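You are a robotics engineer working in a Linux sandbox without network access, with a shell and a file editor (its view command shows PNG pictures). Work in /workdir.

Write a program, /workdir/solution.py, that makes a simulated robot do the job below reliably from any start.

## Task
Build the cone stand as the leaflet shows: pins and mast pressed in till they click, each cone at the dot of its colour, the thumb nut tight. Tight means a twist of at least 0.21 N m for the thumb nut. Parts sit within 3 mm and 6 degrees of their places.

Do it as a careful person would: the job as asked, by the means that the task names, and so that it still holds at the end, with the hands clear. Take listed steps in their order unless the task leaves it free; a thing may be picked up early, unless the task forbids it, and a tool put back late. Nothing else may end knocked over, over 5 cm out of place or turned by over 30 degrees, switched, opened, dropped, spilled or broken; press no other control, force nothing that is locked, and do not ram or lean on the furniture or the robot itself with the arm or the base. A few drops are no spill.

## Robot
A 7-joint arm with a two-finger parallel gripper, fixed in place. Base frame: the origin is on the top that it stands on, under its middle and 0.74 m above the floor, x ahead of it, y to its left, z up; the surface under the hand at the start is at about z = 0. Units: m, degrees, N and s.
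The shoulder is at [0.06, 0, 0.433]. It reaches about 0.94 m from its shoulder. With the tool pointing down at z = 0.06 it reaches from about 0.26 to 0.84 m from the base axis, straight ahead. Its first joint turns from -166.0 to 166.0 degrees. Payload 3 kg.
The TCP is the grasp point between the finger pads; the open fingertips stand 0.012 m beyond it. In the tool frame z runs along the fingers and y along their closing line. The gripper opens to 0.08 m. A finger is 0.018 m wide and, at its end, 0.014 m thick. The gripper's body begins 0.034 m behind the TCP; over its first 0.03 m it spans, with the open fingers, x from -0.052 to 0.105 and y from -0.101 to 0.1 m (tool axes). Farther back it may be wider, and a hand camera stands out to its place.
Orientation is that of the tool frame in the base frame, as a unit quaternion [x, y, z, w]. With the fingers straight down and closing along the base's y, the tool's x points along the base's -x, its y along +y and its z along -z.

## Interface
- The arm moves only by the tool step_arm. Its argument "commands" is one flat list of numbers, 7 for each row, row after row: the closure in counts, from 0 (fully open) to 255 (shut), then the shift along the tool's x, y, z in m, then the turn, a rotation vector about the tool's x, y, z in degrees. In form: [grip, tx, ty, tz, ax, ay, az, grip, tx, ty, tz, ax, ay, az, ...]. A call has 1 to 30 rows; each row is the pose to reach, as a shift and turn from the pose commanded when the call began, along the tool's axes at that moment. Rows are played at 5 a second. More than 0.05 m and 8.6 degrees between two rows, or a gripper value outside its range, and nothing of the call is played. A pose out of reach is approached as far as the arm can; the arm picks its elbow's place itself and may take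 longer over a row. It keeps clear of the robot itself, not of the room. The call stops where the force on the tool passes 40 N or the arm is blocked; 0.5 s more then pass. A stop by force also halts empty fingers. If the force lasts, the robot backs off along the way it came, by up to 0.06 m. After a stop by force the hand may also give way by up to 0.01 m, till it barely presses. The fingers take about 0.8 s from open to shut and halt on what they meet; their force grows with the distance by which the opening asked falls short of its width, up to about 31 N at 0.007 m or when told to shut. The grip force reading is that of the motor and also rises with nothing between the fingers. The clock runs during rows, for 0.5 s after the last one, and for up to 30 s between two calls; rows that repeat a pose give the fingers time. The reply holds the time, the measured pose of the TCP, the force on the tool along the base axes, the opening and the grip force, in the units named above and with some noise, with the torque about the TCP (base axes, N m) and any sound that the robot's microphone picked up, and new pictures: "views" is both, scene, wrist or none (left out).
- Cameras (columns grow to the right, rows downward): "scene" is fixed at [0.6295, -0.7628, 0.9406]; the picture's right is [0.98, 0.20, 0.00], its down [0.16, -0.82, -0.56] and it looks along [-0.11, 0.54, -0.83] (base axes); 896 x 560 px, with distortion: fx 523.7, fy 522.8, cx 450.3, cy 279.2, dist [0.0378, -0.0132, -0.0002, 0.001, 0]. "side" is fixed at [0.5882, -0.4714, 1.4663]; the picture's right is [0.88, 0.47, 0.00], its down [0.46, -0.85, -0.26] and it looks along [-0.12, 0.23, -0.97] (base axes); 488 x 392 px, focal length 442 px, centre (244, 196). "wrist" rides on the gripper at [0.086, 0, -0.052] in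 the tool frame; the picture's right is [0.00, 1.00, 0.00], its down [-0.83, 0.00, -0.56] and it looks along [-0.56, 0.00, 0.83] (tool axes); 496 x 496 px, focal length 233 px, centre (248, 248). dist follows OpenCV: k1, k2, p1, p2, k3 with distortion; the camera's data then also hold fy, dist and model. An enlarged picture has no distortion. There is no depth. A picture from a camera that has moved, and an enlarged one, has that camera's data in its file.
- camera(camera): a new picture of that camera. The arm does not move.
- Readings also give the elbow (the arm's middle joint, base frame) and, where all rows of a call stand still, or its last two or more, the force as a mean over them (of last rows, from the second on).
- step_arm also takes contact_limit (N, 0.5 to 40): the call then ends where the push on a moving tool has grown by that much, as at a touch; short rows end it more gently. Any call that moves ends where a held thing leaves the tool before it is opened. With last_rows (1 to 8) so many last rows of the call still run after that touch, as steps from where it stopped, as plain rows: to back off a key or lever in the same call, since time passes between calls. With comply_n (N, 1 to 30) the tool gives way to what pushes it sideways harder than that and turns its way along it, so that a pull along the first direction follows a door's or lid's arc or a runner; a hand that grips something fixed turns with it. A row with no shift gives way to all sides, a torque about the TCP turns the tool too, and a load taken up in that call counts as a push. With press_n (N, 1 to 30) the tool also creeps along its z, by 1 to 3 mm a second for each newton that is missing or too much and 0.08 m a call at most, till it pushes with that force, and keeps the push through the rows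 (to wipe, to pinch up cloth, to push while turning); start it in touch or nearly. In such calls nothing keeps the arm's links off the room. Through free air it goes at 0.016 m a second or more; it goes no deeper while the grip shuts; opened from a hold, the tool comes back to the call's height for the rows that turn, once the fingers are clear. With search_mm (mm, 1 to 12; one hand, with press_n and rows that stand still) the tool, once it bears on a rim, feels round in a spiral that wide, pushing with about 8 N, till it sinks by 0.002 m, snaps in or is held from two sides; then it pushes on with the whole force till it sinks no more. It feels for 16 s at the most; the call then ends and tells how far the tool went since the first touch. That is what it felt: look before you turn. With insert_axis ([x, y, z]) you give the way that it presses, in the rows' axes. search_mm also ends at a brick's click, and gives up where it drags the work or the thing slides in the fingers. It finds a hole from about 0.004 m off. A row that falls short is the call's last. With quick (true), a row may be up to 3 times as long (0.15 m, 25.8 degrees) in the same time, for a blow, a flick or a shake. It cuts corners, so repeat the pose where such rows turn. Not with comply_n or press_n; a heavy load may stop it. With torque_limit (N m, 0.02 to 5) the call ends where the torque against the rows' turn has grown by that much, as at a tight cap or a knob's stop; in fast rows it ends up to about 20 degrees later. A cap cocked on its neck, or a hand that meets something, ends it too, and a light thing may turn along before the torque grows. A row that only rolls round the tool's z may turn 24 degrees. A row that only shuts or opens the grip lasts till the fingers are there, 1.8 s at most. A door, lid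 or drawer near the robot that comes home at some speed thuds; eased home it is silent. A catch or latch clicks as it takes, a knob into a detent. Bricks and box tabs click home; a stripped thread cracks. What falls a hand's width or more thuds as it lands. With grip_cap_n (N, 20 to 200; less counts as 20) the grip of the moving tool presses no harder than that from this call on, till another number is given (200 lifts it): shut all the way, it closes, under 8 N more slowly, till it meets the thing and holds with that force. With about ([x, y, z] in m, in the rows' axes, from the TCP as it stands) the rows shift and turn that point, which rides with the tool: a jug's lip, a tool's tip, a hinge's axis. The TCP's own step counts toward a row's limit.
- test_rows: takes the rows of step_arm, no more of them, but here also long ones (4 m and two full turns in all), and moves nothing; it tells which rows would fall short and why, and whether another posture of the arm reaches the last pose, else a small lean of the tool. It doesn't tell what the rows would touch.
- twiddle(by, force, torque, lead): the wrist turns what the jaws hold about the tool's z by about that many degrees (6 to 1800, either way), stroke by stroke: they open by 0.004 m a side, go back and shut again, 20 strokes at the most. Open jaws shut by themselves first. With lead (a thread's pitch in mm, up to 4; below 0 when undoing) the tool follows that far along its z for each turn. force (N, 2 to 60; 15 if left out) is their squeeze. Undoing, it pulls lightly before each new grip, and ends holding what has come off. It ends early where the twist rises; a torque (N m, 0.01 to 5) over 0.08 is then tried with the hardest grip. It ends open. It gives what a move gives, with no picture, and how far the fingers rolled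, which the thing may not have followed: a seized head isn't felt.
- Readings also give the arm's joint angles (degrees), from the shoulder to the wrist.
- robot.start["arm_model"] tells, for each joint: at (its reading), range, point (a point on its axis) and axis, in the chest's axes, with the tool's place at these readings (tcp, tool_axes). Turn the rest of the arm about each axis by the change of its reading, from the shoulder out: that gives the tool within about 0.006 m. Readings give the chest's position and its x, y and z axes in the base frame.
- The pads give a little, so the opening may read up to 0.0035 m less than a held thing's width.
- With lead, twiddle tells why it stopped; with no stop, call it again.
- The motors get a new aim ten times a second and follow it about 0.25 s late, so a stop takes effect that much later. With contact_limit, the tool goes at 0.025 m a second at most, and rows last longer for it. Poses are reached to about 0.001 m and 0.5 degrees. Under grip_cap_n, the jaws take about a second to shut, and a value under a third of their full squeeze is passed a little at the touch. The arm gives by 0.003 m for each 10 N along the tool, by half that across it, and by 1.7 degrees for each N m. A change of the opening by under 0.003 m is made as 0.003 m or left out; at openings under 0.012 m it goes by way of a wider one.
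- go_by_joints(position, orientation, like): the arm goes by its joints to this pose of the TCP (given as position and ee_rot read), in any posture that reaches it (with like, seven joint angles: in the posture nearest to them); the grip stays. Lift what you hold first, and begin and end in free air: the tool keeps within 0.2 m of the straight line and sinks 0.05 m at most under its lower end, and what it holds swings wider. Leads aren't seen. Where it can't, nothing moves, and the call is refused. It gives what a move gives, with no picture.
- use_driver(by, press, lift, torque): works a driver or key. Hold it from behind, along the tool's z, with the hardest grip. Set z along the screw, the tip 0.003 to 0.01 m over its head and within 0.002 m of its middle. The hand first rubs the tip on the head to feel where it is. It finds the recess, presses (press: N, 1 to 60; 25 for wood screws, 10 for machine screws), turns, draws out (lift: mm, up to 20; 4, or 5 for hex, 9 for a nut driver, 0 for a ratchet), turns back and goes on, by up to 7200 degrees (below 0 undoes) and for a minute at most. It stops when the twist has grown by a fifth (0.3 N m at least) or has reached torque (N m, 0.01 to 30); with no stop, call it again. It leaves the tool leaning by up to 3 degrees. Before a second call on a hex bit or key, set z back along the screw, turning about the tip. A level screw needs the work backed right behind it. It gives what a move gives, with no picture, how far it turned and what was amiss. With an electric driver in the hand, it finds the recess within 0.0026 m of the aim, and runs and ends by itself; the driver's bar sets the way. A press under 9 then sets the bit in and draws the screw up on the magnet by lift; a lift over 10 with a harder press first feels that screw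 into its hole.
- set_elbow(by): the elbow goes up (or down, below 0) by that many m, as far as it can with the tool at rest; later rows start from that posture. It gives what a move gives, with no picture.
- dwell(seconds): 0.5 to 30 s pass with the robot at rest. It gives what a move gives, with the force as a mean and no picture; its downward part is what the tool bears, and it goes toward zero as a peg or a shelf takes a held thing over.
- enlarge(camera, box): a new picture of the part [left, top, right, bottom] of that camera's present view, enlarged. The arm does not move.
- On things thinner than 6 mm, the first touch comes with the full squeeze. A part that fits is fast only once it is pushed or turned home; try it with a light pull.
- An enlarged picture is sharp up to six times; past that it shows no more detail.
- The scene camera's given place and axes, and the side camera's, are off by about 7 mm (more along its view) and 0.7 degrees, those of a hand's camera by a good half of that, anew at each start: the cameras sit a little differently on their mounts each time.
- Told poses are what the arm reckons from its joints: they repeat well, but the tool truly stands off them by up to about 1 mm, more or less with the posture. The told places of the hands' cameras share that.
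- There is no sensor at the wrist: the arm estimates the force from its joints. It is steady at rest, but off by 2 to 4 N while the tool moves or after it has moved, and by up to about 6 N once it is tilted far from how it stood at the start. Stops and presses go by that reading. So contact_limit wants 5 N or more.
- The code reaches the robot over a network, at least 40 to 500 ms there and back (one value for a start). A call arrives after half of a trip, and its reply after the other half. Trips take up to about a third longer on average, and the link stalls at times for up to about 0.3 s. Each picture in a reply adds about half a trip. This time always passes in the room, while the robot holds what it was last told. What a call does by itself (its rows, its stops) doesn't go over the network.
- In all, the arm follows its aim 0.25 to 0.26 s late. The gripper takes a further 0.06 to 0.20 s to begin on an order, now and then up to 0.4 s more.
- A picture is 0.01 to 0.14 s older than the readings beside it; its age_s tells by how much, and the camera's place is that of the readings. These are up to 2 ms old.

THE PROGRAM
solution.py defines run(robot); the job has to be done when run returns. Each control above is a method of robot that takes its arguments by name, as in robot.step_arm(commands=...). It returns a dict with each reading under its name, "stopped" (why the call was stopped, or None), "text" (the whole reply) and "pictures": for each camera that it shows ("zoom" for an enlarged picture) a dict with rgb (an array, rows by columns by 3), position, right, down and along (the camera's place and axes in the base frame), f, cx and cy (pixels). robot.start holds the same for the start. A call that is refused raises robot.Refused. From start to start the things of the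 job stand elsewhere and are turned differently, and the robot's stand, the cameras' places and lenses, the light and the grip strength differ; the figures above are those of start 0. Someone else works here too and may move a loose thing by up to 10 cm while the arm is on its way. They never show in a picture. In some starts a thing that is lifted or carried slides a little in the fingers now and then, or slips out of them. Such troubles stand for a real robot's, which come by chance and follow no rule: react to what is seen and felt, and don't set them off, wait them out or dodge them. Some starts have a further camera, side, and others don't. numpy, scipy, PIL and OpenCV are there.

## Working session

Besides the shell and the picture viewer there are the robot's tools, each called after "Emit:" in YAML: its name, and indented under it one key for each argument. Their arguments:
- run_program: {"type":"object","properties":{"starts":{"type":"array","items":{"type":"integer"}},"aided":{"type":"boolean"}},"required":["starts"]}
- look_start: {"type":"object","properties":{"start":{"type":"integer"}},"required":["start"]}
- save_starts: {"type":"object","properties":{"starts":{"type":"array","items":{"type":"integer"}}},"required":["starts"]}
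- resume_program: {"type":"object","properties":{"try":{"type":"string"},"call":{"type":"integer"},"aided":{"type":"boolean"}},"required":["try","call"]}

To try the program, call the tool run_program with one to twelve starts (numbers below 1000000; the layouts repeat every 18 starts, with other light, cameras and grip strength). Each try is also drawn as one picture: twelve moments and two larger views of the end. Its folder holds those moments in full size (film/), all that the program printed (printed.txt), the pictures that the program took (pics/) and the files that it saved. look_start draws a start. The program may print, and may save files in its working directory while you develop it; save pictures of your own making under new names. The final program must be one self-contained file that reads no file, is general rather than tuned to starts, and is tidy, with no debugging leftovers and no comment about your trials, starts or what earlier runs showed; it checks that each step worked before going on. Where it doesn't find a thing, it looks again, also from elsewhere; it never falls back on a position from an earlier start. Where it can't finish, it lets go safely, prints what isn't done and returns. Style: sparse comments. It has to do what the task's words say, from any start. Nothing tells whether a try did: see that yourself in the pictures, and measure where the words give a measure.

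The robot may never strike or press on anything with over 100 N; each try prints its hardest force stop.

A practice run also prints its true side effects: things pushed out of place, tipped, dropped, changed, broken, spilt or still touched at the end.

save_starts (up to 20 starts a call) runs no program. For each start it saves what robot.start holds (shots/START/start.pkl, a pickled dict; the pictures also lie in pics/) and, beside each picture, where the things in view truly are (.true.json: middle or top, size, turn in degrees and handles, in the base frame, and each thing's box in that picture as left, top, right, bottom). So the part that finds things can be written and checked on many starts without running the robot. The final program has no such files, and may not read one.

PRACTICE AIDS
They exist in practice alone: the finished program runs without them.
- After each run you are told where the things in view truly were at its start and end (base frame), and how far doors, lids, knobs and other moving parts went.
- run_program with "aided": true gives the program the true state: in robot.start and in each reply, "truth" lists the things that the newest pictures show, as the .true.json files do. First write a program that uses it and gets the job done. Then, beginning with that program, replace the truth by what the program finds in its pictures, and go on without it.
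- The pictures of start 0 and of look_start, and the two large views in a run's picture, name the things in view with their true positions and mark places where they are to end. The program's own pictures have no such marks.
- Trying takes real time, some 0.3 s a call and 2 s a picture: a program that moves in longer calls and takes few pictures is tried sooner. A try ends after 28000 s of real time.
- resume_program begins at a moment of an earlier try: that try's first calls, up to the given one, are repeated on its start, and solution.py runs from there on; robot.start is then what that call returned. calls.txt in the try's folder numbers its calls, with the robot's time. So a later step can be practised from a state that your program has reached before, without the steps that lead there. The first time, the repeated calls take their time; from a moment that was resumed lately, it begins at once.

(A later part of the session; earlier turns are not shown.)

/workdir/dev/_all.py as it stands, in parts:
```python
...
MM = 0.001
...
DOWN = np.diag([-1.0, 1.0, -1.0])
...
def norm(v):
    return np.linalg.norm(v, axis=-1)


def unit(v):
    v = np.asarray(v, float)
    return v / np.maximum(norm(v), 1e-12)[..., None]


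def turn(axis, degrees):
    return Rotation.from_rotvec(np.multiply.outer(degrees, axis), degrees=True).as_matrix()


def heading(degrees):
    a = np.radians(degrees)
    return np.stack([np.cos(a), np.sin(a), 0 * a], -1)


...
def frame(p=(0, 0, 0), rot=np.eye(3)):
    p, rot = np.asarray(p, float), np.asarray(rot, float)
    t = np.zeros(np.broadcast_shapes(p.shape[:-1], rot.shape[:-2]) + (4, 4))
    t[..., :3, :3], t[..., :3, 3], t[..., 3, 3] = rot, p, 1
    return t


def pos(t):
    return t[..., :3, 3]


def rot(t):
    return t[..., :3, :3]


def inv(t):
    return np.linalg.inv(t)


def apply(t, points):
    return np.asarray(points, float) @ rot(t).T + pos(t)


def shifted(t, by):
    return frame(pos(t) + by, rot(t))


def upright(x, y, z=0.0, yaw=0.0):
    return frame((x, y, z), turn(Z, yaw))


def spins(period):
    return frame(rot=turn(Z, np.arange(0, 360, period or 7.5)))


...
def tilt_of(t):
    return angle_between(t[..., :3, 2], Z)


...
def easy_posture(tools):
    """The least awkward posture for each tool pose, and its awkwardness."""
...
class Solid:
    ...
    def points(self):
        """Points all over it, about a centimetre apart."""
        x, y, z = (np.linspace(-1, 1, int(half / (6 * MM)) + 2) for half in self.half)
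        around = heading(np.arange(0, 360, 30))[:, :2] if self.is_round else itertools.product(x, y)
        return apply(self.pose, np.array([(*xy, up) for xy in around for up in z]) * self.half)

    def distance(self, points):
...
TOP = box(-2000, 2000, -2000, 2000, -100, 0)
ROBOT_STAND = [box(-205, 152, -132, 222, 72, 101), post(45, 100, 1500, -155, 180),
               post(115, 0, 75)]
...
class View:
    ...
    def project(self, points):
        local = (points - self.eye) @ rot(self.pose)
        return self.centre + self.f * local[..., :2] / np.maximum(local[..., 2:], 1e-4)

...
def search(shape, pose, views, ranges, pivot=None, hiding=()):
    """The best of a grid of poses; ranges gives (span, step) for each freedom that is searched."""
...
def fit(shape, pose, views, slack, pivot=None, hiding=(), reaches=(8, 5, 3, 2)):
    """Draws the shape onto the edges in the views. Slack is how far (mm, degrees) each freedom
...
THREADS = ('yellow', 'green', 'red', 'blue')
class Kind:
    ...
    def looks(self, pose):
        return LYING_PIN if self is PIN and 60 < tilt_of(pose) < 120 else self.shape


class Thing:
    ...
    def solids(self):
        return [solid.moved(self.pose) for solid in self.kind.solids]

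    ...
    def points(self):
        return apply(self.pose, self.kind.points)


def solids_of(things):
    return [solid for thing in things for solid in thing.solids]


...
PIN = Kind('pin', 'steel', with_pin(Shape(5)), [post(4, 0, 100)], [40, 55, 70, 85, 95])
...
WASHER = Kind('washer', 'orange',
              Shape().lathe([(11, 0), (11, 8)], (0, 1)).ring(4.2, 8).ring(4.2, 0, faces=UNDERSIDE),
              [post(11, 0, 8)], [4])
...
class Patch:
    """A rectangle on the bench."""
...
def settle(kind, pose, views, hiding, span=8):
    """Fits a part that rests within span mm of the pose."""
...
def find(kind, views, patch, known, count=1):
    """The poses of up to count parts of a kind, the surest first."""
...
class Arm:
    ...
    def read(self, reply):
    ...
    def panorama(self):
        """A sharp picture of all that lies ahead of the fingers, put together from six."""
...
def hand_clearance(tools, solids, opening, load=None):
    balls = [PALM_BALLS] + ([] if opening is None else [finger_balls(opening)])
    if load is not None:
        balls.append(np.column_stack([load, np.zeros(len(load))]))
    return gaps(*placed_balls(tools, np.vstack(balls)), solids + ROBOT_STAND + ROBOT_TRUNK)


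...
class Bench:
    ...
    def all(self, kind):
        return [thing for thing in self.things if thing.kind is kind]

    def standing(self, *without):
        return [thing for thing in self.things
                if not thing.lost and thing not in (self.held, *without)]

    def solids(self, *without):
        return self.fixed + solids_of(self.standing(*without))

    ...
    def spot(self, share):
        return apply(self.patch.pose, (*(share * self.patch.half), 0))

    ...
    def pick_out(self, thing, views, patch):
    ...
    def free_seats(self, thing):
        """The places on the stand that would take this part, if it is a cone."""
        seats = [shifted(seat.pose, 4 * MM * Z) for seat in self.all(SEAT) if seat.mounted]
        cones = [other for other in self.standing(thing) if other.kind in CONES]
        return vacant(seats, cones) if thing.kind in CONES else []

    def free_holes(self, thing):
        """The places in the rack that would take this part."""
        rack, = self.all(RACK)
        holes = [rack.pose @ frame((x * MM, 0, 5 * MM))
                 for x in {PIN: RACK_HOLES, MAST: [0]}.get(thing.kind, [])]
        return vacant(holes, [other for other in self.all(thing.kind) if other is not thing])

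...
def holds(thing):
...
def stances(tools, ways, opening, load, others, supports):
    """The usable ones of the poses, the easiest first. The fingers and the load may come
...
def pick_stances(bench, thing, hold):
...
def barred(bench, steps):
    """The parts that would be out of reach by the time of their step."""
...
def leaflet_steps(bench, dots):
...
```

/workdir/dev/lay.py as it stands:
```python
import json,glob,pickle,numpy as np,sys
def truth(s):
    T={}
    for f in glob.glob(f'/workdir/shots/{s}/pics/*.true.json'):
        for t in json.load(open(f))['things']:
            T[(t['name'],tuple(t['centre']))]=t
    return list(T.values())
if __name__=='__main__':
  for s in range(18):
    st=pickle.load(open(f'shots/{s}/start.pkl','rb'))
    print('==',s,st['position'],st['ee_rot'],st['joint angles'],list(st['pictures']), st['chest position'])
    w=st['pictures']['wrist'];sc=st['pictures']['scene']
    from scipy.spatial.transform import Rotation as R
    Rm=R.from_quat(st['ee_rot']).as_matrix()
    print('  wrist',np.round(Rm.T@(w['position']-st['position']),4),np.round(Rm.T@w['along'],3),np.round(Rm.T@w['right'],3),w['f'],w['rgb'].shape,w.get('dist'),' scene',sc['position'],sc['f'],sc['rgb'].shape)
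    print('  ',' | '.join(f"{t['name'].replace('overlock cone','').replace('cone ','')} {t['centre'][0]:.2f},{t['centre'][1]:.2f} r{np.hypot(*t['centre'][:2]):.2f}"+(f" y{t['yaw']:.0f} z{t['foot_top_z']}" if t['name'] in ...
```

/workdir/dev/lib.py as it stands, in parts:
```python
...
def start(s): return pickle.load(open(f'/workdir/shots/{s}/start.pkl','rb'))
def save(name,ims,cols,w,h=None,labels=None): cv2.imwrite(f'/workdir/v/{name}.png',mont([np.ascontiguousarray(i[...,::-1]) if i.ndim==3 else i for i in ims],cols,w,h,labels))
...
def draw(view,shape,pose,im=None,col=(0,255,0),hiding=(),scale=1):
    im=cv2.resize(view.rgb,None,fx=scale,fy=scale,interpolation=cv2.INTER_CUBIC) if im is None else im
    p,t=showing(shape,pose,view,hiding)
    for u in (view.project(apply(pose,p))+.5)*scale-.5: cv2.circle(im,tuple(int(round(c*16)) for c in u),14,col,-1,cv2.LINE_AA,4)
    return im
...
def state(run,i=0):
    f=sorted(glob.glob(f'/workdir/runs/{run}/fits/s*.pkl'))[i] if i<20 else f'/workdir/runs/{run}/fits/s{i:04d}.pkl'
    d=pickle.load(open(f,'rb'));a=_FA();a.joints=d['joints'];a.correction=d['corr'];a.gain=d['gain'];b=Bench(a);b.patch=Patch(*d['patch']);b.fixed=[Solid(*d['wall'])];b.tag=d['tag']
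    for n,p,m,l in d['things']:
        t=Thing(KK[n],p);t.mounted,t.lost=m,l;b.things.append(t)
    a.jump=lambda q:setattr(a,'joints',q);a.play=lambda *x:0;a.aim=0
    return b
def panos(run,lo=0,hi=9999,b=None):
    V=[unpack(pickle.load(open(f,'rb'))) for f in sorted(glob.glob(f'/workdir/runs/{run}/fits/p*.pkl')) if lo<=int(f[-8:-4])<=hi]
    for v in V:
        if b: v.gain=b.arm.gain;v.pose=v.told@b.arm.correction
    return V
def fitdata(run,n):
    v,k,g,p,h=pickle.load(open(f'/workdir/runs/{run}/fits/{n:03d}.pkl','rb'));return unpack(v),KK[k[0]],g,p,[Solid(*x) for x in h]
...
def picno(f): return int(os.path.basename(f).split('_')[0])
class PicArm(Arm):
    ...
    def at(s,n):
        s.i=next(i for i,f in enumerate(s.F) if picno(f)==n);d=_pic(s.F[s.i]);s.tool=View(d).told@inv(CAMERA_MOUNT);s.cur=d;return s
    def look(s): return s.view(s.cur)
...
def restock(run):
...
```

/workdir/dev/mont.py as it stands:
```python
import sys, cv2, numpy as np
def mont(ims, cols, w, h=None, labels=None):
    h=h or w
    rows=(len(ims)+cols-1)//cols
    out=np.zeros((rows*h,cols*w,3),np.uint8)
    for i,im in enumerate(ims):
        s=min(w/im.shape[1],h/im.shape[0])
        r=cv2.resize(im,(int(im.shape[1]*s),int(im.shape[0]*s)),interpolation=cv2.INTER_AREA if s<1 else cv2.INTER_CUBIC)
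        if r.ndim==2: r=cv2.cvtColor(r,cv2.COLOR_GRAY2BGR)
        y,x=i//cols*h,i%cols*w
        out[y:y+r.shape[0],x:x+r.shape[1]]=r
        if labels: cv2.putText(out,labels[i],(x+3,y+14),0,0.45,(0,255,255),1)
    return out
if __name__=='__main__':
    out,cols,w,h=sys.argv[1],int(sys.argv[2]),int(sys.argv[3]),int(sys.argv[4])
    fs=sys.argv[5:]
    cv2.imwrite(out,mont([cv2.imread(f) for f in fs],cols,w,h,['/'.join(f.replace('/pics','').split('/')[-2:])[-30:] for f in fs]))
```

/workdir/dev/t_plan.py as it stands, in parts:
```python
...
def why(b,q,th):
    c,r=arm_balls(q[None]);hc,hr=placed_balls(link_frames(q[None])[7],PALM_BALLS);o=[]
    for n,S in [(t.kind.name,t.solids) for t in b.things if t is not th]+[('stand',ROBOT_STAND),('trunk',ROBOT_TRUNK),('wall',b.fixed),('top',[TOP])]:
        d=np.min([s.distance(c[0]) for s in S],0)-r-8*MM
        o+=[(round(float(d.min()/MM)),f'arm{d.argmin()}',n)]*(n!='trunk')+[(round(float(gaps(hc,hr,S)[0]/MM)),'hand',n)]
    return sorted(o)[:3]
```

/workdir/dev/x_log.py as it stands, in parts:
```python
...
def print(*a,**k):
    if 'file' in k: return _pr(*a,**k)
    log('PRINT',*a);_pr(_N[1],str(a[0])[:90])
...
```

View /workdir/v/a.png

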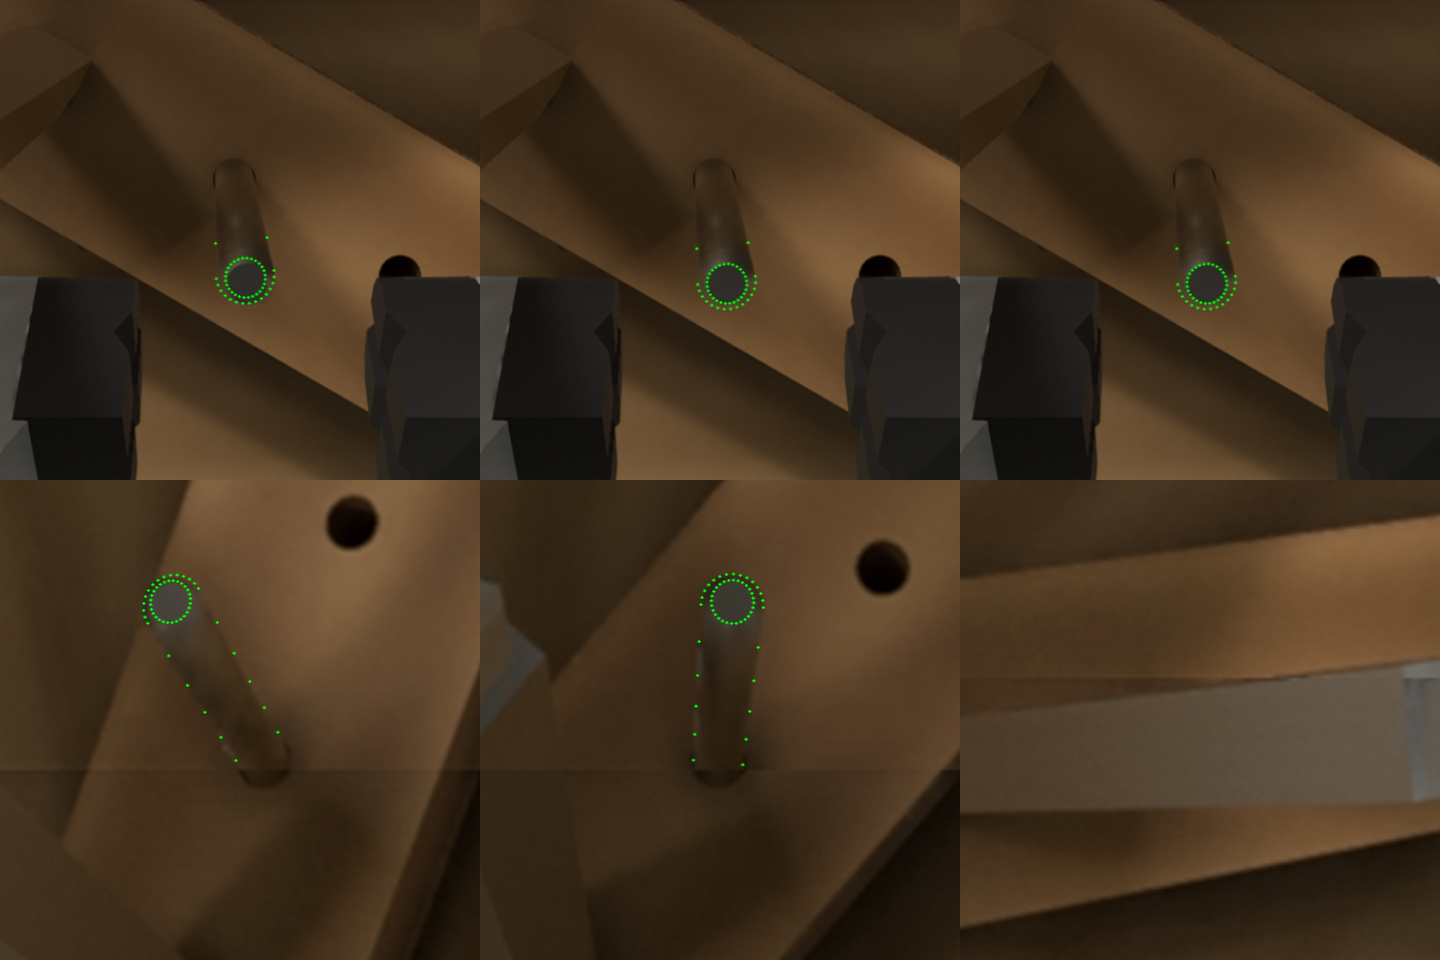

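```bash
cd /workdir; cat > /tmp/p2.py <<'E'
exec(open('/workdir/dev/lib.py').read())
b=restock('028_start2190');a=b.arm;S=leaflet_steps(b,THREADS)
for st in S[:3]: st.thing.pose=st.goal;st.thing.mounted=True
th=S[3].thing;a.opening=.023;last=th.points.mean(0)*(1,1,0)
tiles=sorted([b.spot((x,y)) for x in (-.7,-.25,.25,.7) for y in (-.5,.5)],key=lambda t:norm(t-last))
V=[a.at(n).panorama() for n in (433,442,451)];known=solids_of(b.standing(th))+ROBOT_STAND[:1]
a.starts
for V in ([a.at(n).panorama() for n in (433,442,451)],):
  for t in tiles[-2:]:
    p=b.pick_out(th,V,Patch(frame(t),(.2,.2)));print(t,p)
    if p is not None: break
ims=[]
print(fit(PIN.looks(p),p,V,[0]*6,hiding=known,reaches=(2,))[1])
for v in V:
    print(fit(PIN.looks(p),p,[v],[0]*6,hiding=known,reaches=(2,))[1])
    im=draw(v,PIN.looks(p),p,hiding=known);c=np.clip(v.project(apply(p,PIN.middle)).astype(int),150,v.size-150);ims.append(im[c[1]-150:c[1]+150,c[0]-150:c[0]+150])
save('a',ims,3,400)
E
python /tmp/p2.py & python dev/t_plan.py 5; wait; ls runs/028_start345677/pics/*wrist.png | sort -V | xargs -n1 basename | tr '\n' ' ' | sed 's/_wrist.png//g'
```

```text
[ 0.762  -0.4995  0.    ] [[ 0.7316  0.0001  0.6817  0.7931]
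 [-0.6817 -0.0001  0.7316 -0.7412]
 [ 0.0002 -1.     -0.      0.004 ]
 [ 0.      0.      0.      1.    ]]
0.5095713205347558
0.4116657735757198
0.5005390750356437
0.695959770211589
 5 early blue early gree early wash 61s
000 005 015 025 036 046 056 066 076 086 130 180 217 254 286 316 346 374 404 432 461 475 484 493 503 524 533 542 552 587 619 623 632 641 674 678 682 687 696 705 714 718 722 726 731 740 749 758 762 766 770 775 784 793 802 
```

```bash
cd /workdir && P=runs/028_start345677/pics; python dev/mont.py v/b.png 4 420 420 $P/{432,461,475,484,503,524,552,619}_wrist.png; ls $P/*.png | sort -V | xargs -n1 basename | awk -F_ '$1>=461 && $1<=590' | tr '\n' ' ' | sed 's/.png//g'
```

```text
461_wrist 464_zoom 466_zoom 475_wrist 476_zoom 477_zoom 478_zoom 479_zoom 480_zoom 481_zoom 484_wrist 485_zoom 486_zoom 487_zoom 488_zoom 489_zoom 490_zoom 493_wrist 494_zoom 495_zoom 496_zoom 497_zoom 498_zoom 499_zoom 503_wrist 506_zoom 508_zoom 512_zoom 524_wrist 525_zoom 526_zoom 527_zoom 528_zoom 529_zoom 530_zoom 533_wrist 534_zoom 535_zoom 536_zoom 537_zoom 538_zoom 539_zoom 542_wrist 543_zoom 544_zoom 545_zoom 546_zoom 547_zoom 548_zoom 552_wrist 555_zoom 557_zoom 561_zoom 567_zoom 568_zoom 569_zoom 572_zoom 573_zoom 574_zoom 576_zoom 577_zoom 578_zoom 584_zoom 587_wrist 590_zoom 
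```

View /workdir/v/a.png

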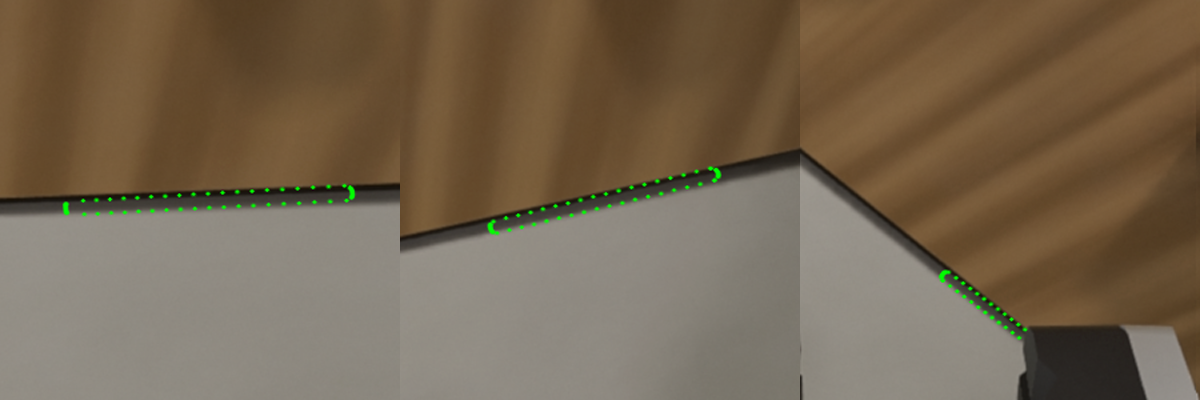

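View /workdir/v/b.png

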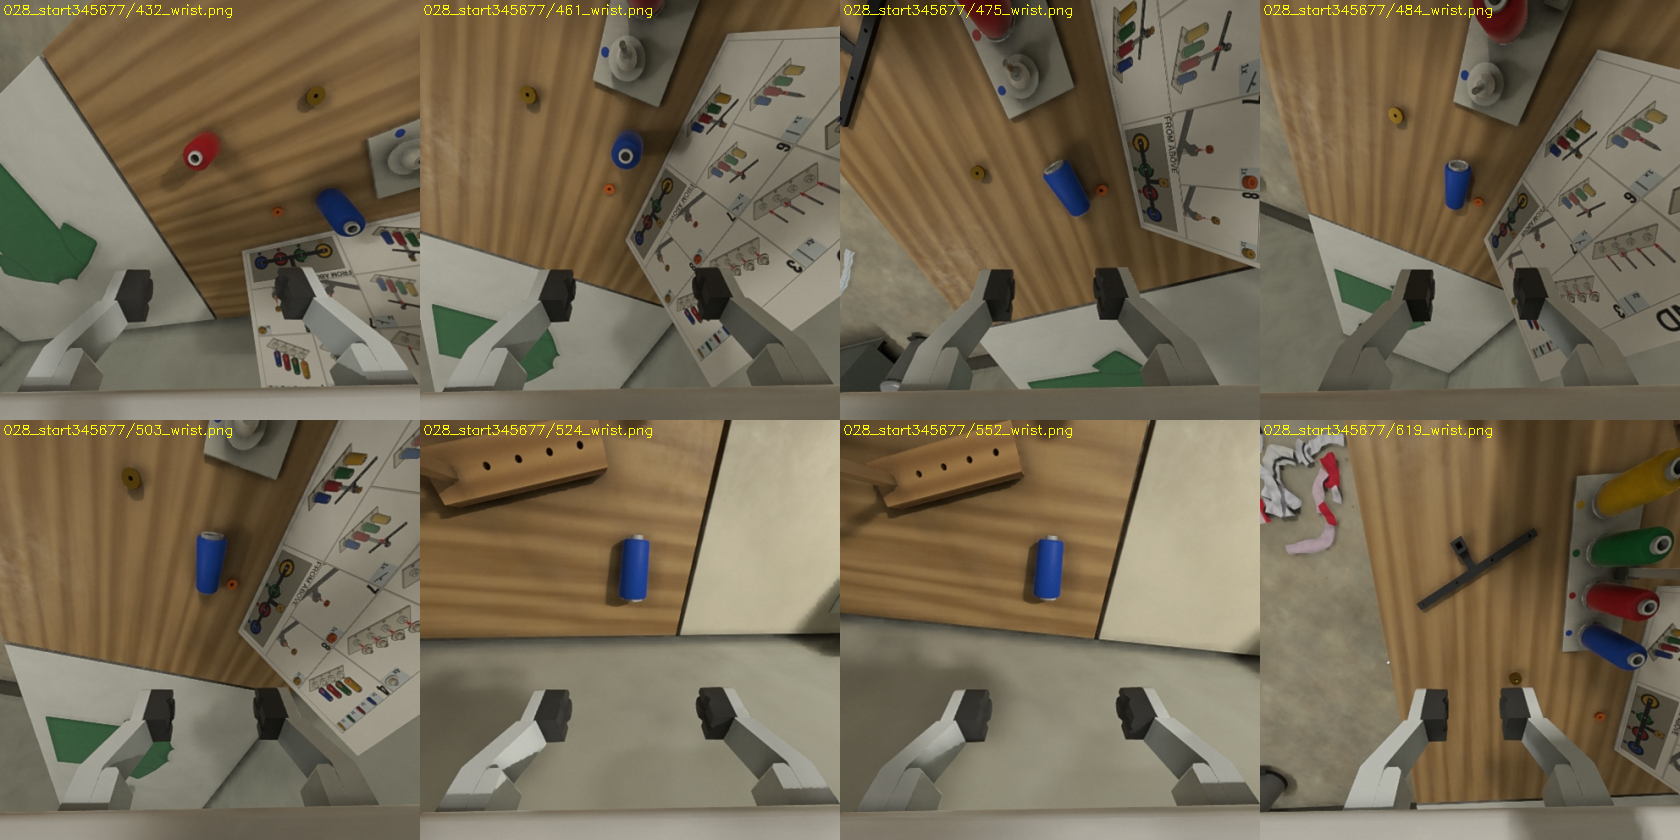

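```bash
cd /workdir && cat > /tmp/p3.py <<'E'
import sys
sys.argv=['x']
__name__='x';exec(open('/workdir/dev/t_plan.py').read())
b=restock('028_start345677');a=b.arm;S=leaflet_steps(b,THREADS);w=S[14].thing;print('start',pos(w.pose),[t.kind.name for t in barred(b,S)])
V=[a.at(n).panorama() for n in (475,484,493)];print('after slip',[pos(p) for p in find(WASHER,V,Patch(w.pose,(.1,.1)),[])])
for st in S[:14]: st.thing.pose=st.goal;st.thing.mounted=True
print([(round(h.lean),round(p[0].cost),len(p)) for h in holds(w) if (p:=pick_stances(b,w,h))])
w.pose=upright(.823,-.360)
for slant in (52,56,60):
  for back in (0,5,8,11):
    pose=frame(MM*(1.2+abs(heading(slant))@(12,9,0))*Z,DOWN@turn(Y,slant));pose=shifted(pose,-back*MM*unit(pose[:3,2]*(1,1,0)))
    tools=w.pose@spins(0)@pose;ways=.06*Z-.12*unit(rot(tools)[:,:,2]*(1,1,0));load=apply(inv(pose),WASHER.points)
    h1=hand_clearance(tools,b.solids(w),.03,load);h2=hand_clearance(tools,[TOP],None);aw=easy_posture(tools)[1];ok=np.isfinite(aw)
    f=stances(tools,ways,.03,load,b.solids(w),[TOP]+w.solids)
    print(slant,back,'ik',ok.sum(),'hand',(h1[ok]/MM).round(),'top',(h2[0]/MM).round(1),[round(s.cost) for s in f[:3]])
E
python /tmp/p3.py; python - <<'E'
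import pickle
d=pickle.load(open('/workdir/shots/0/start.pkl','rb'));m=d['arm_model'];print([j['range'] for j in (m['joints'] if isinstance(m,dict) else m)])
E
```

```text
start [ 0.8017 -0.374   0.    ] []
after slip [array([ 0.8236, -0.3591,  0.    ])]
[(42, 12, 5), (42, 12, 5)]
52 0 ik 0 hand [] top 6.5 []
52 5 ik 6 hand [-28. -25. -19.  17.  28.  36.] top 6.5 []
52 8 ik 10 hand [-29. -25. -19. -15. -10.  -1.   8.  19.  30.  39.] top 6.5 []
52 11 ik 11 hand [-29. -25. -19. -15.  -9.  -0.  10.  20.  32.  41.  42.] top 6.5 []
56 0 ik 0 hand [] top 1.1 []
56 5 ik 5 hand [-31. -27. -21.  27.  36.] top 1.1 []
56 8 ik 6 hand [-32. -27. -21.  18.  29.  39.] top 1.1 []
56 11 ik 8 hand [-31. -28. -21. -15.  20.  31.  41.  42.] top 1.1 []
60 0 ik 0 hand [] top -4.4 []
60 5 ik 6 hand [-34. -28. -23.  15.  26.  36.] top -4.4 []
60 8 ik 6 hand [-34. -28. -23.  17.  28.  39.] top -4.4 []
60 11 ik 7 hand [-35. -28. -23. -15.  19.  30.  41.] top -4.4 []Traceback (most recent call last):
  File "<stdin>", line 2, in <module>
KeyError: 'joints'
```

```bash
cd /workdir && cat > /tmp/p4.py <<'E'
import sys
sys.argv=['x']
__name__='x';exec(open('/workdir/dev/t_plan.py').read())
b=restock('028_start345677');a=b.arm;S=leaflet_steps(b,THREADS);w=S[14].thing
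for st in S[:14]: st.thing.pose=st.goal;st.thing.mounted=True
w.pose=upright(.823,-.360)
for slant in (42,47,52):
  for back in (5,8):
    pose=frame(MM*(1.2+abs(heading(slant))@(12,9,0))*Z,DOWN@turn(Y,slant));pose=shifted(pose,-back*MM*unit(pose[:3,2]*(1,1,0)))
    tools=w.pose@spins(0)@pose;load=apply(inv(pose),WASHER.points)
    h1=hand_clearance(tools,b.solids(w),.03,load);q,aw=easy_posture(tools);ok=np.isfinite(aw)&(h1>0)
    print(slant,back)
    for i in np.flatnonzero(ok)[:3]: print('  ',q[i].round(),aw[i].round(),why(b,q[i],w))
m=start(0)['arm_model'];print(str(m)[:900])
E
python /tmp/p4.py
```

```text
42 5
   [ -37.   96.   23.   42.  -22.    5. -190.] 4.0 [(-64, 'arm14', 'blue cone'), (-42, 'arm14', 'pin'), (-30, 'arm11', 'thread guide')]
   [-22.  94.  -3.  37.  56.  14. 116.] 6.0 [(-44, 'arm15', 'blue cone'), (-14, 'arm15', 'pin'), (-5, 'arm15', 'thread guide')]
   [-27.  94.   5.  36.  49.  19. 109.] 4.0 [(-36, 'arm15', 'blue cone'), (-9, 'arm14', 'thread guide'), (-6, 'arm15', 'pin')]
42 8
   [ -29.   92.    6.   46.   -8.    0. -181.] 2.0 [(-66, 'arm14', 'blue cone'), (-45, 'arm14', 'pin'), (-29, 'arm10', 'thread guide')]
   [ -38.   94.   22.   45.  -24.    3. -188.] 3.0 [(-67, 'arm14', 'blue cone'), (-45, 'arm14', 'pin'), (-34, 'arm11', 'thread guide')]
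   [-21.  93.  -6.  39.  63.  15. 112.] 5.0 [(-43, 'arm15', 'blue cone'), (-12, 'arm15', 'pin'), (-8, 'arm15', 'thread guide')]
47 5
   [ -38.   99.   26.   40.  -25.   -1. -192.] 5.0 [(-71, 'arm14', 'blue cone'), (-51, 'arm14', 'pin'), (-36, 'arm10', 'thread guide')]
   [-26.  95.  10.  36.  55.   9. 105.] 4.0 [(-46, 'arm15', 'blue cone'), (-18, 'arm15', 'pin'), (-4, 'arm14', 'thread guide')]
   [-29.  94.  13.  37.  53.  15.  98.] 3.0 [(-40, 'arm15', 'blue cone'), (-10, 'arm15', 'pin'), (-9, 'arm14', 'thread guide')]
47 8
   [ -29.   95.    6.   44.   -9.   -5. -181.] 2.0 [(-73, 'arm14', 'blue cone'), (-52, 'arm14', 'pin'), (-47, 'arm10', 'thread guide')]
   [ -39.   98.   25.   43.  -27.   -2. -190.] 4.0 [(-74, 'arm14', 'blue cone'), (-53, 'arm14', 'pin'), (-32, 'arm10', 'thread guide')]
   [-25.  93.   7.  38.  62.   9. 100.] 3.0 [(-44, 'arm15', 'blue cone'), (-14, 'arm15', 'pin'), (-5, 'arm15', 'thread guide')]
52 5
   [-33.  97.  29.  36.  46.   3.  94.] 4.0 [(-46, 'arm15', 'blue cone'), (-20, 'arm15', 'pin'), (-7, 'arm14', 'thread guide')]
   [-33.  95.  23.  36.  56.  13.  85.] 3.0 [(-40, 'arm15', 'blue cone'), (-10, 'arm15', 'pin'), (-8, 'arm14', 'thread guide')]
   [-35.  96.  25.  35.  47.  20.  85.] 4.0 [(-30, 'arm15', 'blue cone'), (-4, 'arm14', 'thread guide'), (-1, 'arm15', 'pin')]
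52 8
   [-30.  99.  27.  35.  42.  -3. 105.] 6.0 [(-43, 'arm16', 'blue cone'), (-20, 'arm15', 'pin'), (-6, 'arm17', 'thread guide')]
   [-32.  96.  25.  37.  57.   4.  88.] 4.0 [(-42, 'arm15', 'blue cone'), (-13, 'arm15', 'pin'), (-7, 'arm14', 'thread guide')]
   [-30.  93.  14.  37.  70.  15.  80.] 3.0 [(-36, 'arm15', 'blue cone'), (-10, 'arm15', 'thread guide'), (-5, 'arm15', 'pin')]
{'at': [-45.01, 0.63, -1.28, 143.75, 0.01, 35.6, -46.32], 'range': [[-164.0, 164.0], [-99.0, 99.0], [-164.0, 164.0], [6.0, 174.0], [-164.0, 164.0], [-33.0, 179.0], [-209.0, 119.0]], 'point': [[0.06, 0.0, 0.0], [0.06, 0.0, 0.0], [0.0625, -0.0025, 0.316], [0.1195, -0.0621, 0.3151], [0.3203, -0.2722, 0.051], [0.3203, -0.2722, 0.051], [0.3811, -0.3359, -0.056]], 'axis': [[0.0, 0.0, 1.0], [0.7072, 0.707, 0.0], [0.0078, -0.0078, 0.9999], [0.7228, 0.6911, -0.0002], [0.4023, -0.4211, -0.8129], [0.7229, 0.691, -0.0001], [0.0001, -0.0003, -1.0]], 'slides': [False, False, False, False, False, False, False], 'tcp': [0.3812, -0.3359, -0.156], 'tool_axes': [[-1.0, -0.0005, -0.0001], [-0.0005, 1.0, -0.0003], [0.0001, -0.0003, -1.0]]}
```

```bash
cd /workdir; cat > /tmp/p5.py <<'E'
exec(open('/workdir/dev/lib.py').read())
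b=restock('027_start2057');a=b.arm;w,=b.all(WASHER);ims=[];L=[]
for f in a.F:
    n=picno(f)
    if 140<n<200:
        a.at(n);print(n,os.path.basename(f)[4:8],pos(a.tool).round(3),round(180-tilt_of(a.tool)),end=' | ')
        if norm(pos(a.tool)-pos(w.pose))<.16: v=a.look();ims.append(draw(v,WASHER.shape,w.pose));L.append(str(n))
save('a',ims[:8],4,400,labels=L[:8])
E
python /tmp/p5.py; sed -n 125,160p runs/027_start2057/calls.txt | awk '{printf "%s:%s:%s ",$1,$2,$4}'
```

```text
142 zoom [ 0.485 -0.356  0.143] 8 | 146 wris [ 0.781 -0.316  0.353] 7 | 150 zoom [ 0.701 -0.329  0.075] 24 | 152 zoom [ 0.741 -0.347  0.052] 24 | 162 wris [ 0.78  -0.317  0.353] 6 | 163 zoom [ 0.78  -0.317  0.353] 6 | 166 wris [ 0.789 -0.317  0.332] 7 | 167 zoom [ 0.789 -0.317  0.332] 7 | 168 zoom [ 0.789 -0.317  0.332] 7 | 169 zoom [ 0.789 -0.317  0.332] 7 | 170 zoom [ 0.789 -0.317  0.332] 7 | 171 zoom [ 0.789 -0.317  0.332] 7 | 172 zoom [ 0.789 -0.317  0.332] 7 | 175 wris [ 0.798 -0.283  0.334] 13 | 176 zoom [ 0.798 -0.283  0.334] 13 | 177 zoom [ 0.798 -0.283  0.334] 13 | 178 zoom [ 0.798 -0.283  0.334] 13 | 179 zoom [ 0.798 -0.283  0.334] 13 | 180 zoom [ 0.798 -0.283  0.334] 13 | 181 zoom [ 0.798 -0.283  0.334] 13 | 185 wris [ 0.749 -0.41   0.338] 6 | 186 zoom [ 0.749 -0.41   0.338] 6 | 187 zoom [ 0.749 -0.41   0.339] 6 | 188 zoom [ 0.749 -0.41   0.339] 6 | 189 zoom [ 0.749 -0.41   0.338] 6 | 190 zoom [ 0.749 -0.41   0.338] 6 | 191 zoom [ 0.749 -0.41   0.338] 6 | 195 zoom [ 0.703 -0.31   0.075] 8 | 197 zoom [ 0.723 -0.304  0.05 ] 8 | 125:193.7:go_by_joints 126:194.7:step_arm 127:194.9:camera 128:201.0:go_by_joints 129:202.0:step_arm 130:202.3:enlarge 131:203.8:step_arm 132:204.1:enlarge 133:210.4:step_arm 134:212.0:step_arm 135:213.6:step_arm 136:215.4:dwell 137:218.6:step_arm 138:224.0:go_by_joints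 139:225.0:step_arm 140:225.2:camera 141:225.7:enlarge 142:227.2:go_by_joints 143:228.1:step_arm 144:228.4:camera 145:228.8:enlarge 146:229.2:enlarge 147:229.6:enlarge 148:230.0:enlarge 149:230.4:enlarge 150:230.8:enlarge 151:232.2:go_by_joints 152:233.1:step_arm 153:233.4:camera 154:233.8:enlarge 155:234.2:enlarge 156:234.7:enlarge 157:235.1:enlarge 158:235.5:enlarge 159:235.9:enlarge 160:238.9:go_by_joints 
```

View /workdir/v/a.png

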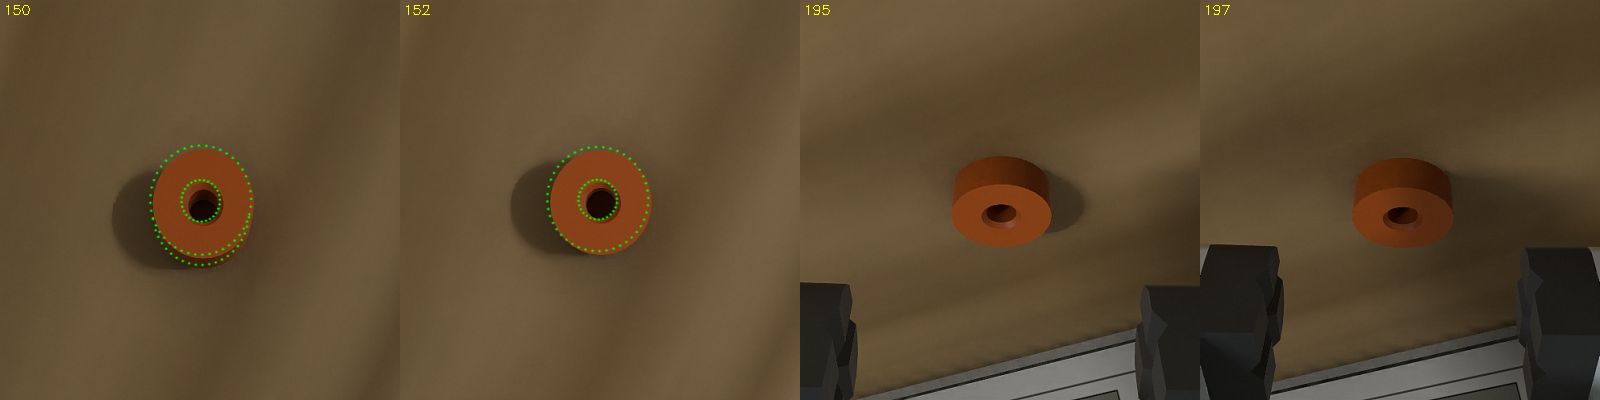

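```bash
cd /workdir && cat > /tmp/p6.py <<'E'
exec(open('/workdir/dev/lib.py').read())
R=[r for r in sorted(os.listdir('/workdir/runs')) if r[:3] in('021','022','023')]
o=[]
for r in R:
    b=state(r,0);e=apply(b.patch.pose,[(x*b.patch.half[0],b.patch.half[1],.1) for x in(-1,1)])
    o.append(f"{int(r.split('start')[1])%18}:{b.patch.half[0]*2000:.0f}x{b.patch.half[1]*2000:.0f} w{b.fixed[0].distance(e)[0]*1000:.0f},{b.fixed[0].distance(e)[1]*1000:.0f}")
print(' | '.join(o))
b=restock('028_start2190');print(b.patch.half,apply(inv(b.patch.pose),(.827,-.7046,0)))
for run in sorted(r for r in os.listdir('/workdir/runs') if '016'<=r[:3]<='023'):
    L=[l for l in open(f'/workdir/runs/{run}/log.txt') if 'SEEK' in l and re.search('pin|mast|cone',l)]
    for l in L[:3]:
        n=int(l.split()[0])
        if not os.path.exists(f'/workdir/runs/{run}/fits/s{n:04d}.pkl'): continue
        b=state(run,n);th=b.things[b.tag];V=panos(run,n,n+34,b)[:3];known=solids_of(b.standing(th))+ROBOT_STAND[:1]
        print(th.kind.name[-4:],[round(fit(th.kind.shape,p,V,(1,1,0,.5,.5,1),hiding=known)[1],2) for p in b.free_holes(th)+b.free_seats(th)],end='; ')
E
python /tmp/p6.py; cat runs/0{19,20,21,22,23}_*/log.txt | grep -E " refit " | awk '{k=$5; s=($6+0>0)?$6:$7; n[k]++; if(s<0.75)a[k]++; if(s<0.6)c[k]++; if(s<0.52)d[k]++} END{for(k in n)print k,n[k],a[k]+0,c[k]+0,d[k]+0}'
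```

```text
0:1266x792 w14,14 | 3:1270x810 w6,6 | 4:1250x790 w14,18 | 6:1266x785 w16,16 | 9:1252x792 w14,14 | 10:1270x790 w16,20 | 17:1260x790 w14,18 | 11:1250x780 w24,28 | 12:1259x792 w12,16 | 15:1270x790 w14,18 | 3:1270x810 w4,8 | 1:1260x780 w24,28 | 2:1280x810 w-4,-4 | 5:1273x806 w22,30 | 7:1259x792 w16,20 | 8:1250x780 w28,28 | 13:1260x800 w14,18 | 14:1270x790 w14,18 | 16:1255x796 w7,21 | 12:1273x799 w8,12 | 16:1256x796 w7,21 | 16:1270x790 w14,18 | 1:1260x780 w24,28 | 4:1280x800 w4,8
[0.6329 0.3924] [0.634  0.0972 0.    ]
pin [0.0]; pin [0.08]; pin [0.15, 0.26]; cone [0.0, 0.0, 0.07, 0.1]; mast [0.06]; pin [0.11, 0.15, 0.12]; cone [0.0, 0.1, 0.11]; pin [0.1, 0.11, 0.1, 0.09]; pin [0.11, 0.07]; pin [0.0, 0.0, 0.0]; pin [0.0, 0.0, 0.0]; pin [0.1]; pin [0.13]; cone [0.14, 0.16, 0.1, 0.07]; cone [0.13, 0.22, 0.35, 0.32]; cone [0.12, 0.13, 0.08]; pin [0.07, 0.0, 0.0]; pin [0.12, 0.1, 0.05]; pin [0.13, 0.08, 0.04]; pin [0.11, 0.16, 0.09, 0.2]; pin [0.12, 0.15, 0.12, 0.1]; pin [0.03, 0.13]; pin [0.1, 0.13]; pin [0.0, 0.0, 0.0]; pin [0.09, 0.07, 0.05]; pin [0.11, 0.07, 0.06]; pin [0.0, 0.0, 0.0]; pin [0.1]; cone [0.0, 0.0, 0.11, 0.08]; cone [0.11, 0.12, 0.12, 0.14]; mast [0.11]; pin [0.12, 0.13, 0.04]; cone [0.1, 0.87, 0.08]; cone [0.09, 0.87, 0.1]; pin [0.09, 0.04, 0.06, 0.05]; cone [0.09, 0.08]; pin [0.1, 0.09]; pin [0.07, 0.07]; pin [0.09, 0.1, 0.1]; cone [0.12]; cone [0.16]; cone [0.1, 0.19, 0.09, 0.0]; pin [0.05, 0.1]; cone [0.0, 0.0, 0.0, 0.0]; pin [0.0, 0.0]; cone [0.0, 0.0]; cone [0.0, 0.0]; cone [0.0, 0.0]; cone [0.16, 0.14, 0.13]; pin [0.71, 0.14, 0.13]; pin [0.0, 0.0, 0.0]; pin [0.0, 0.0, 0.0]; pin [0.03, 0.04, 0.04, 0.05]; mast [0.03]; cone [0.13]; cone [0.09]; mast [0.04]; washer 92 6 4 4
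base 1298 330 26 5
red 80 9 0 0
yellow 84 17 3 0
seat 344 21 18 17
thumb 91 11 2 2
thread 97 3 2 2
pin 351 46 13 6
mast 82 10 0 0
blue 82 10 1 0
green 82 1 0 0
```

```bash
cd /workdir; cat > dev/t_refit.py <<'E'
exec(open('/workdir/dev/lib.py').read())
def settle2(kind,pose,views,hiding,span=8):
    ranges = {0: (span, span / 6), 1: (span, span / 6)}
    if kind.period or tilt_of(pose) > 30: ranges[5] = (span / 2.5, span / 12)
    pose = search(kind.looks(pose), pose, views, ranges, hiding=hiding)
    return settle(kind,pose,views,hiding,2)
def one(a):
    run,n,sc=a;v,k,g,p,h=fitdata(run,n)
    p1,s1=settle(k,g,[v],h,8);p2,s2=settle2(k,g,[v],h,8);p3,s3=settle(k,p1,[v],h,2);p4,s4=settle(k,g,[v],h,2)
    return run,n,k.name,sc,round(s1,2),round(s2,2),round(s3,2),round(s4,2),[round(float(norm(pos(x)-pos(g))/MM),1) for x in(p1,p2,p3,p4)]
J=[]
for run in sorted(r for r in os.listdir('/workdir/runs') if '019'<=r[:3]<='023'):
    for l in open(f'/workdir/runs/{run}/log.txt'):
        m=re.search(r'fit (\d+) refit (\D+) (\d\.\d\d) ',l)
        if m and m[2]!='base' and float(m[3])<.75: J.append((run,int(m[1]),float(m[3])))
from multiprocessing import Pool
with Pool(2) as P: R=P.map(one,J)
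print(len(R))
for r in R:
    if max(r[4:8])-min(r[4:8])>.08 and max(r[4:8])>.3 or (r[2]=='pin' and max(r[4:8])<.6): print(*r)
E
python dev/t_refit.py
```

```text
134
020_start897 128 thumb nut 0.25 0.25 0.83 0.83 0.19 [10.3, 12.7, 12.7, 2.3]
020_start897 129 thumb nut 0.17 0.25 0.83 0.83 0.19 [10.3, 12.7, 12.7, 2.3]
021_start1119 3 pin 0.53 0.57 0.53 0.54 0.53 [1.7, 0.3, 1.0, 0.3]
021_start840 20 pin 0.51 0.51 0.51 0.52 0.53 [0.4, 0.4, 0.5, 0.4]
021_start840 21 pin 0.57 0.57 0.59 0.57 0.57 [0.8, 4.8, 0.8, 0.8]
021_start840 23 pin 0.54 0.57 0.54 0.52 0.54 [0.4, 0.4, 0.5, 0.4]
021_start840 24 pin 0.51 0.51 0.53 0.45 0.62 [5.1, 5.1, 3.5, 0.1]
021_start840 25 pin 0.61 0.51 0.53 0.45 0.62 [5.1, 5.1, 3.5, 0.1]
021_start840 26 pin 0.57 0.57 0.57 0.57 0.57 [4.0, 4.0, 4.0, 4.0]
021_start840 27 pin 0.5 0.57 0.57 0.57 0.57 [4.0, 4.0, 4.0, 4.0]
021_start840 29 pin 0.44 0.44 0.44 0.44 0.44 [1.3, 1.3, 1.3, 1.3]
021_start840 31 pin 0.51 0.47 0.48 0.5 0.48 [0.4, 0.4, 0.4, 0.4]
021_start840 32 pin 0.59 0.59 0.59 0.58 0.59 [0.9, 0.9, 0.9, 0.9]
021_start840 33 pin 0.55 0.56 0.56 0.55 0.56 [3.7, 3.7, 3.7, 3.7]
021_start840 34 pin 0.49 0.56 0.56 0.55 0.56 [3.7, 3.7, 3.7, 3.7]
023_start1438 83 red cone 0.65 0.5 0.65 0.65 0.65 [0.1, 0.6, 0.6, 0.6]
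```

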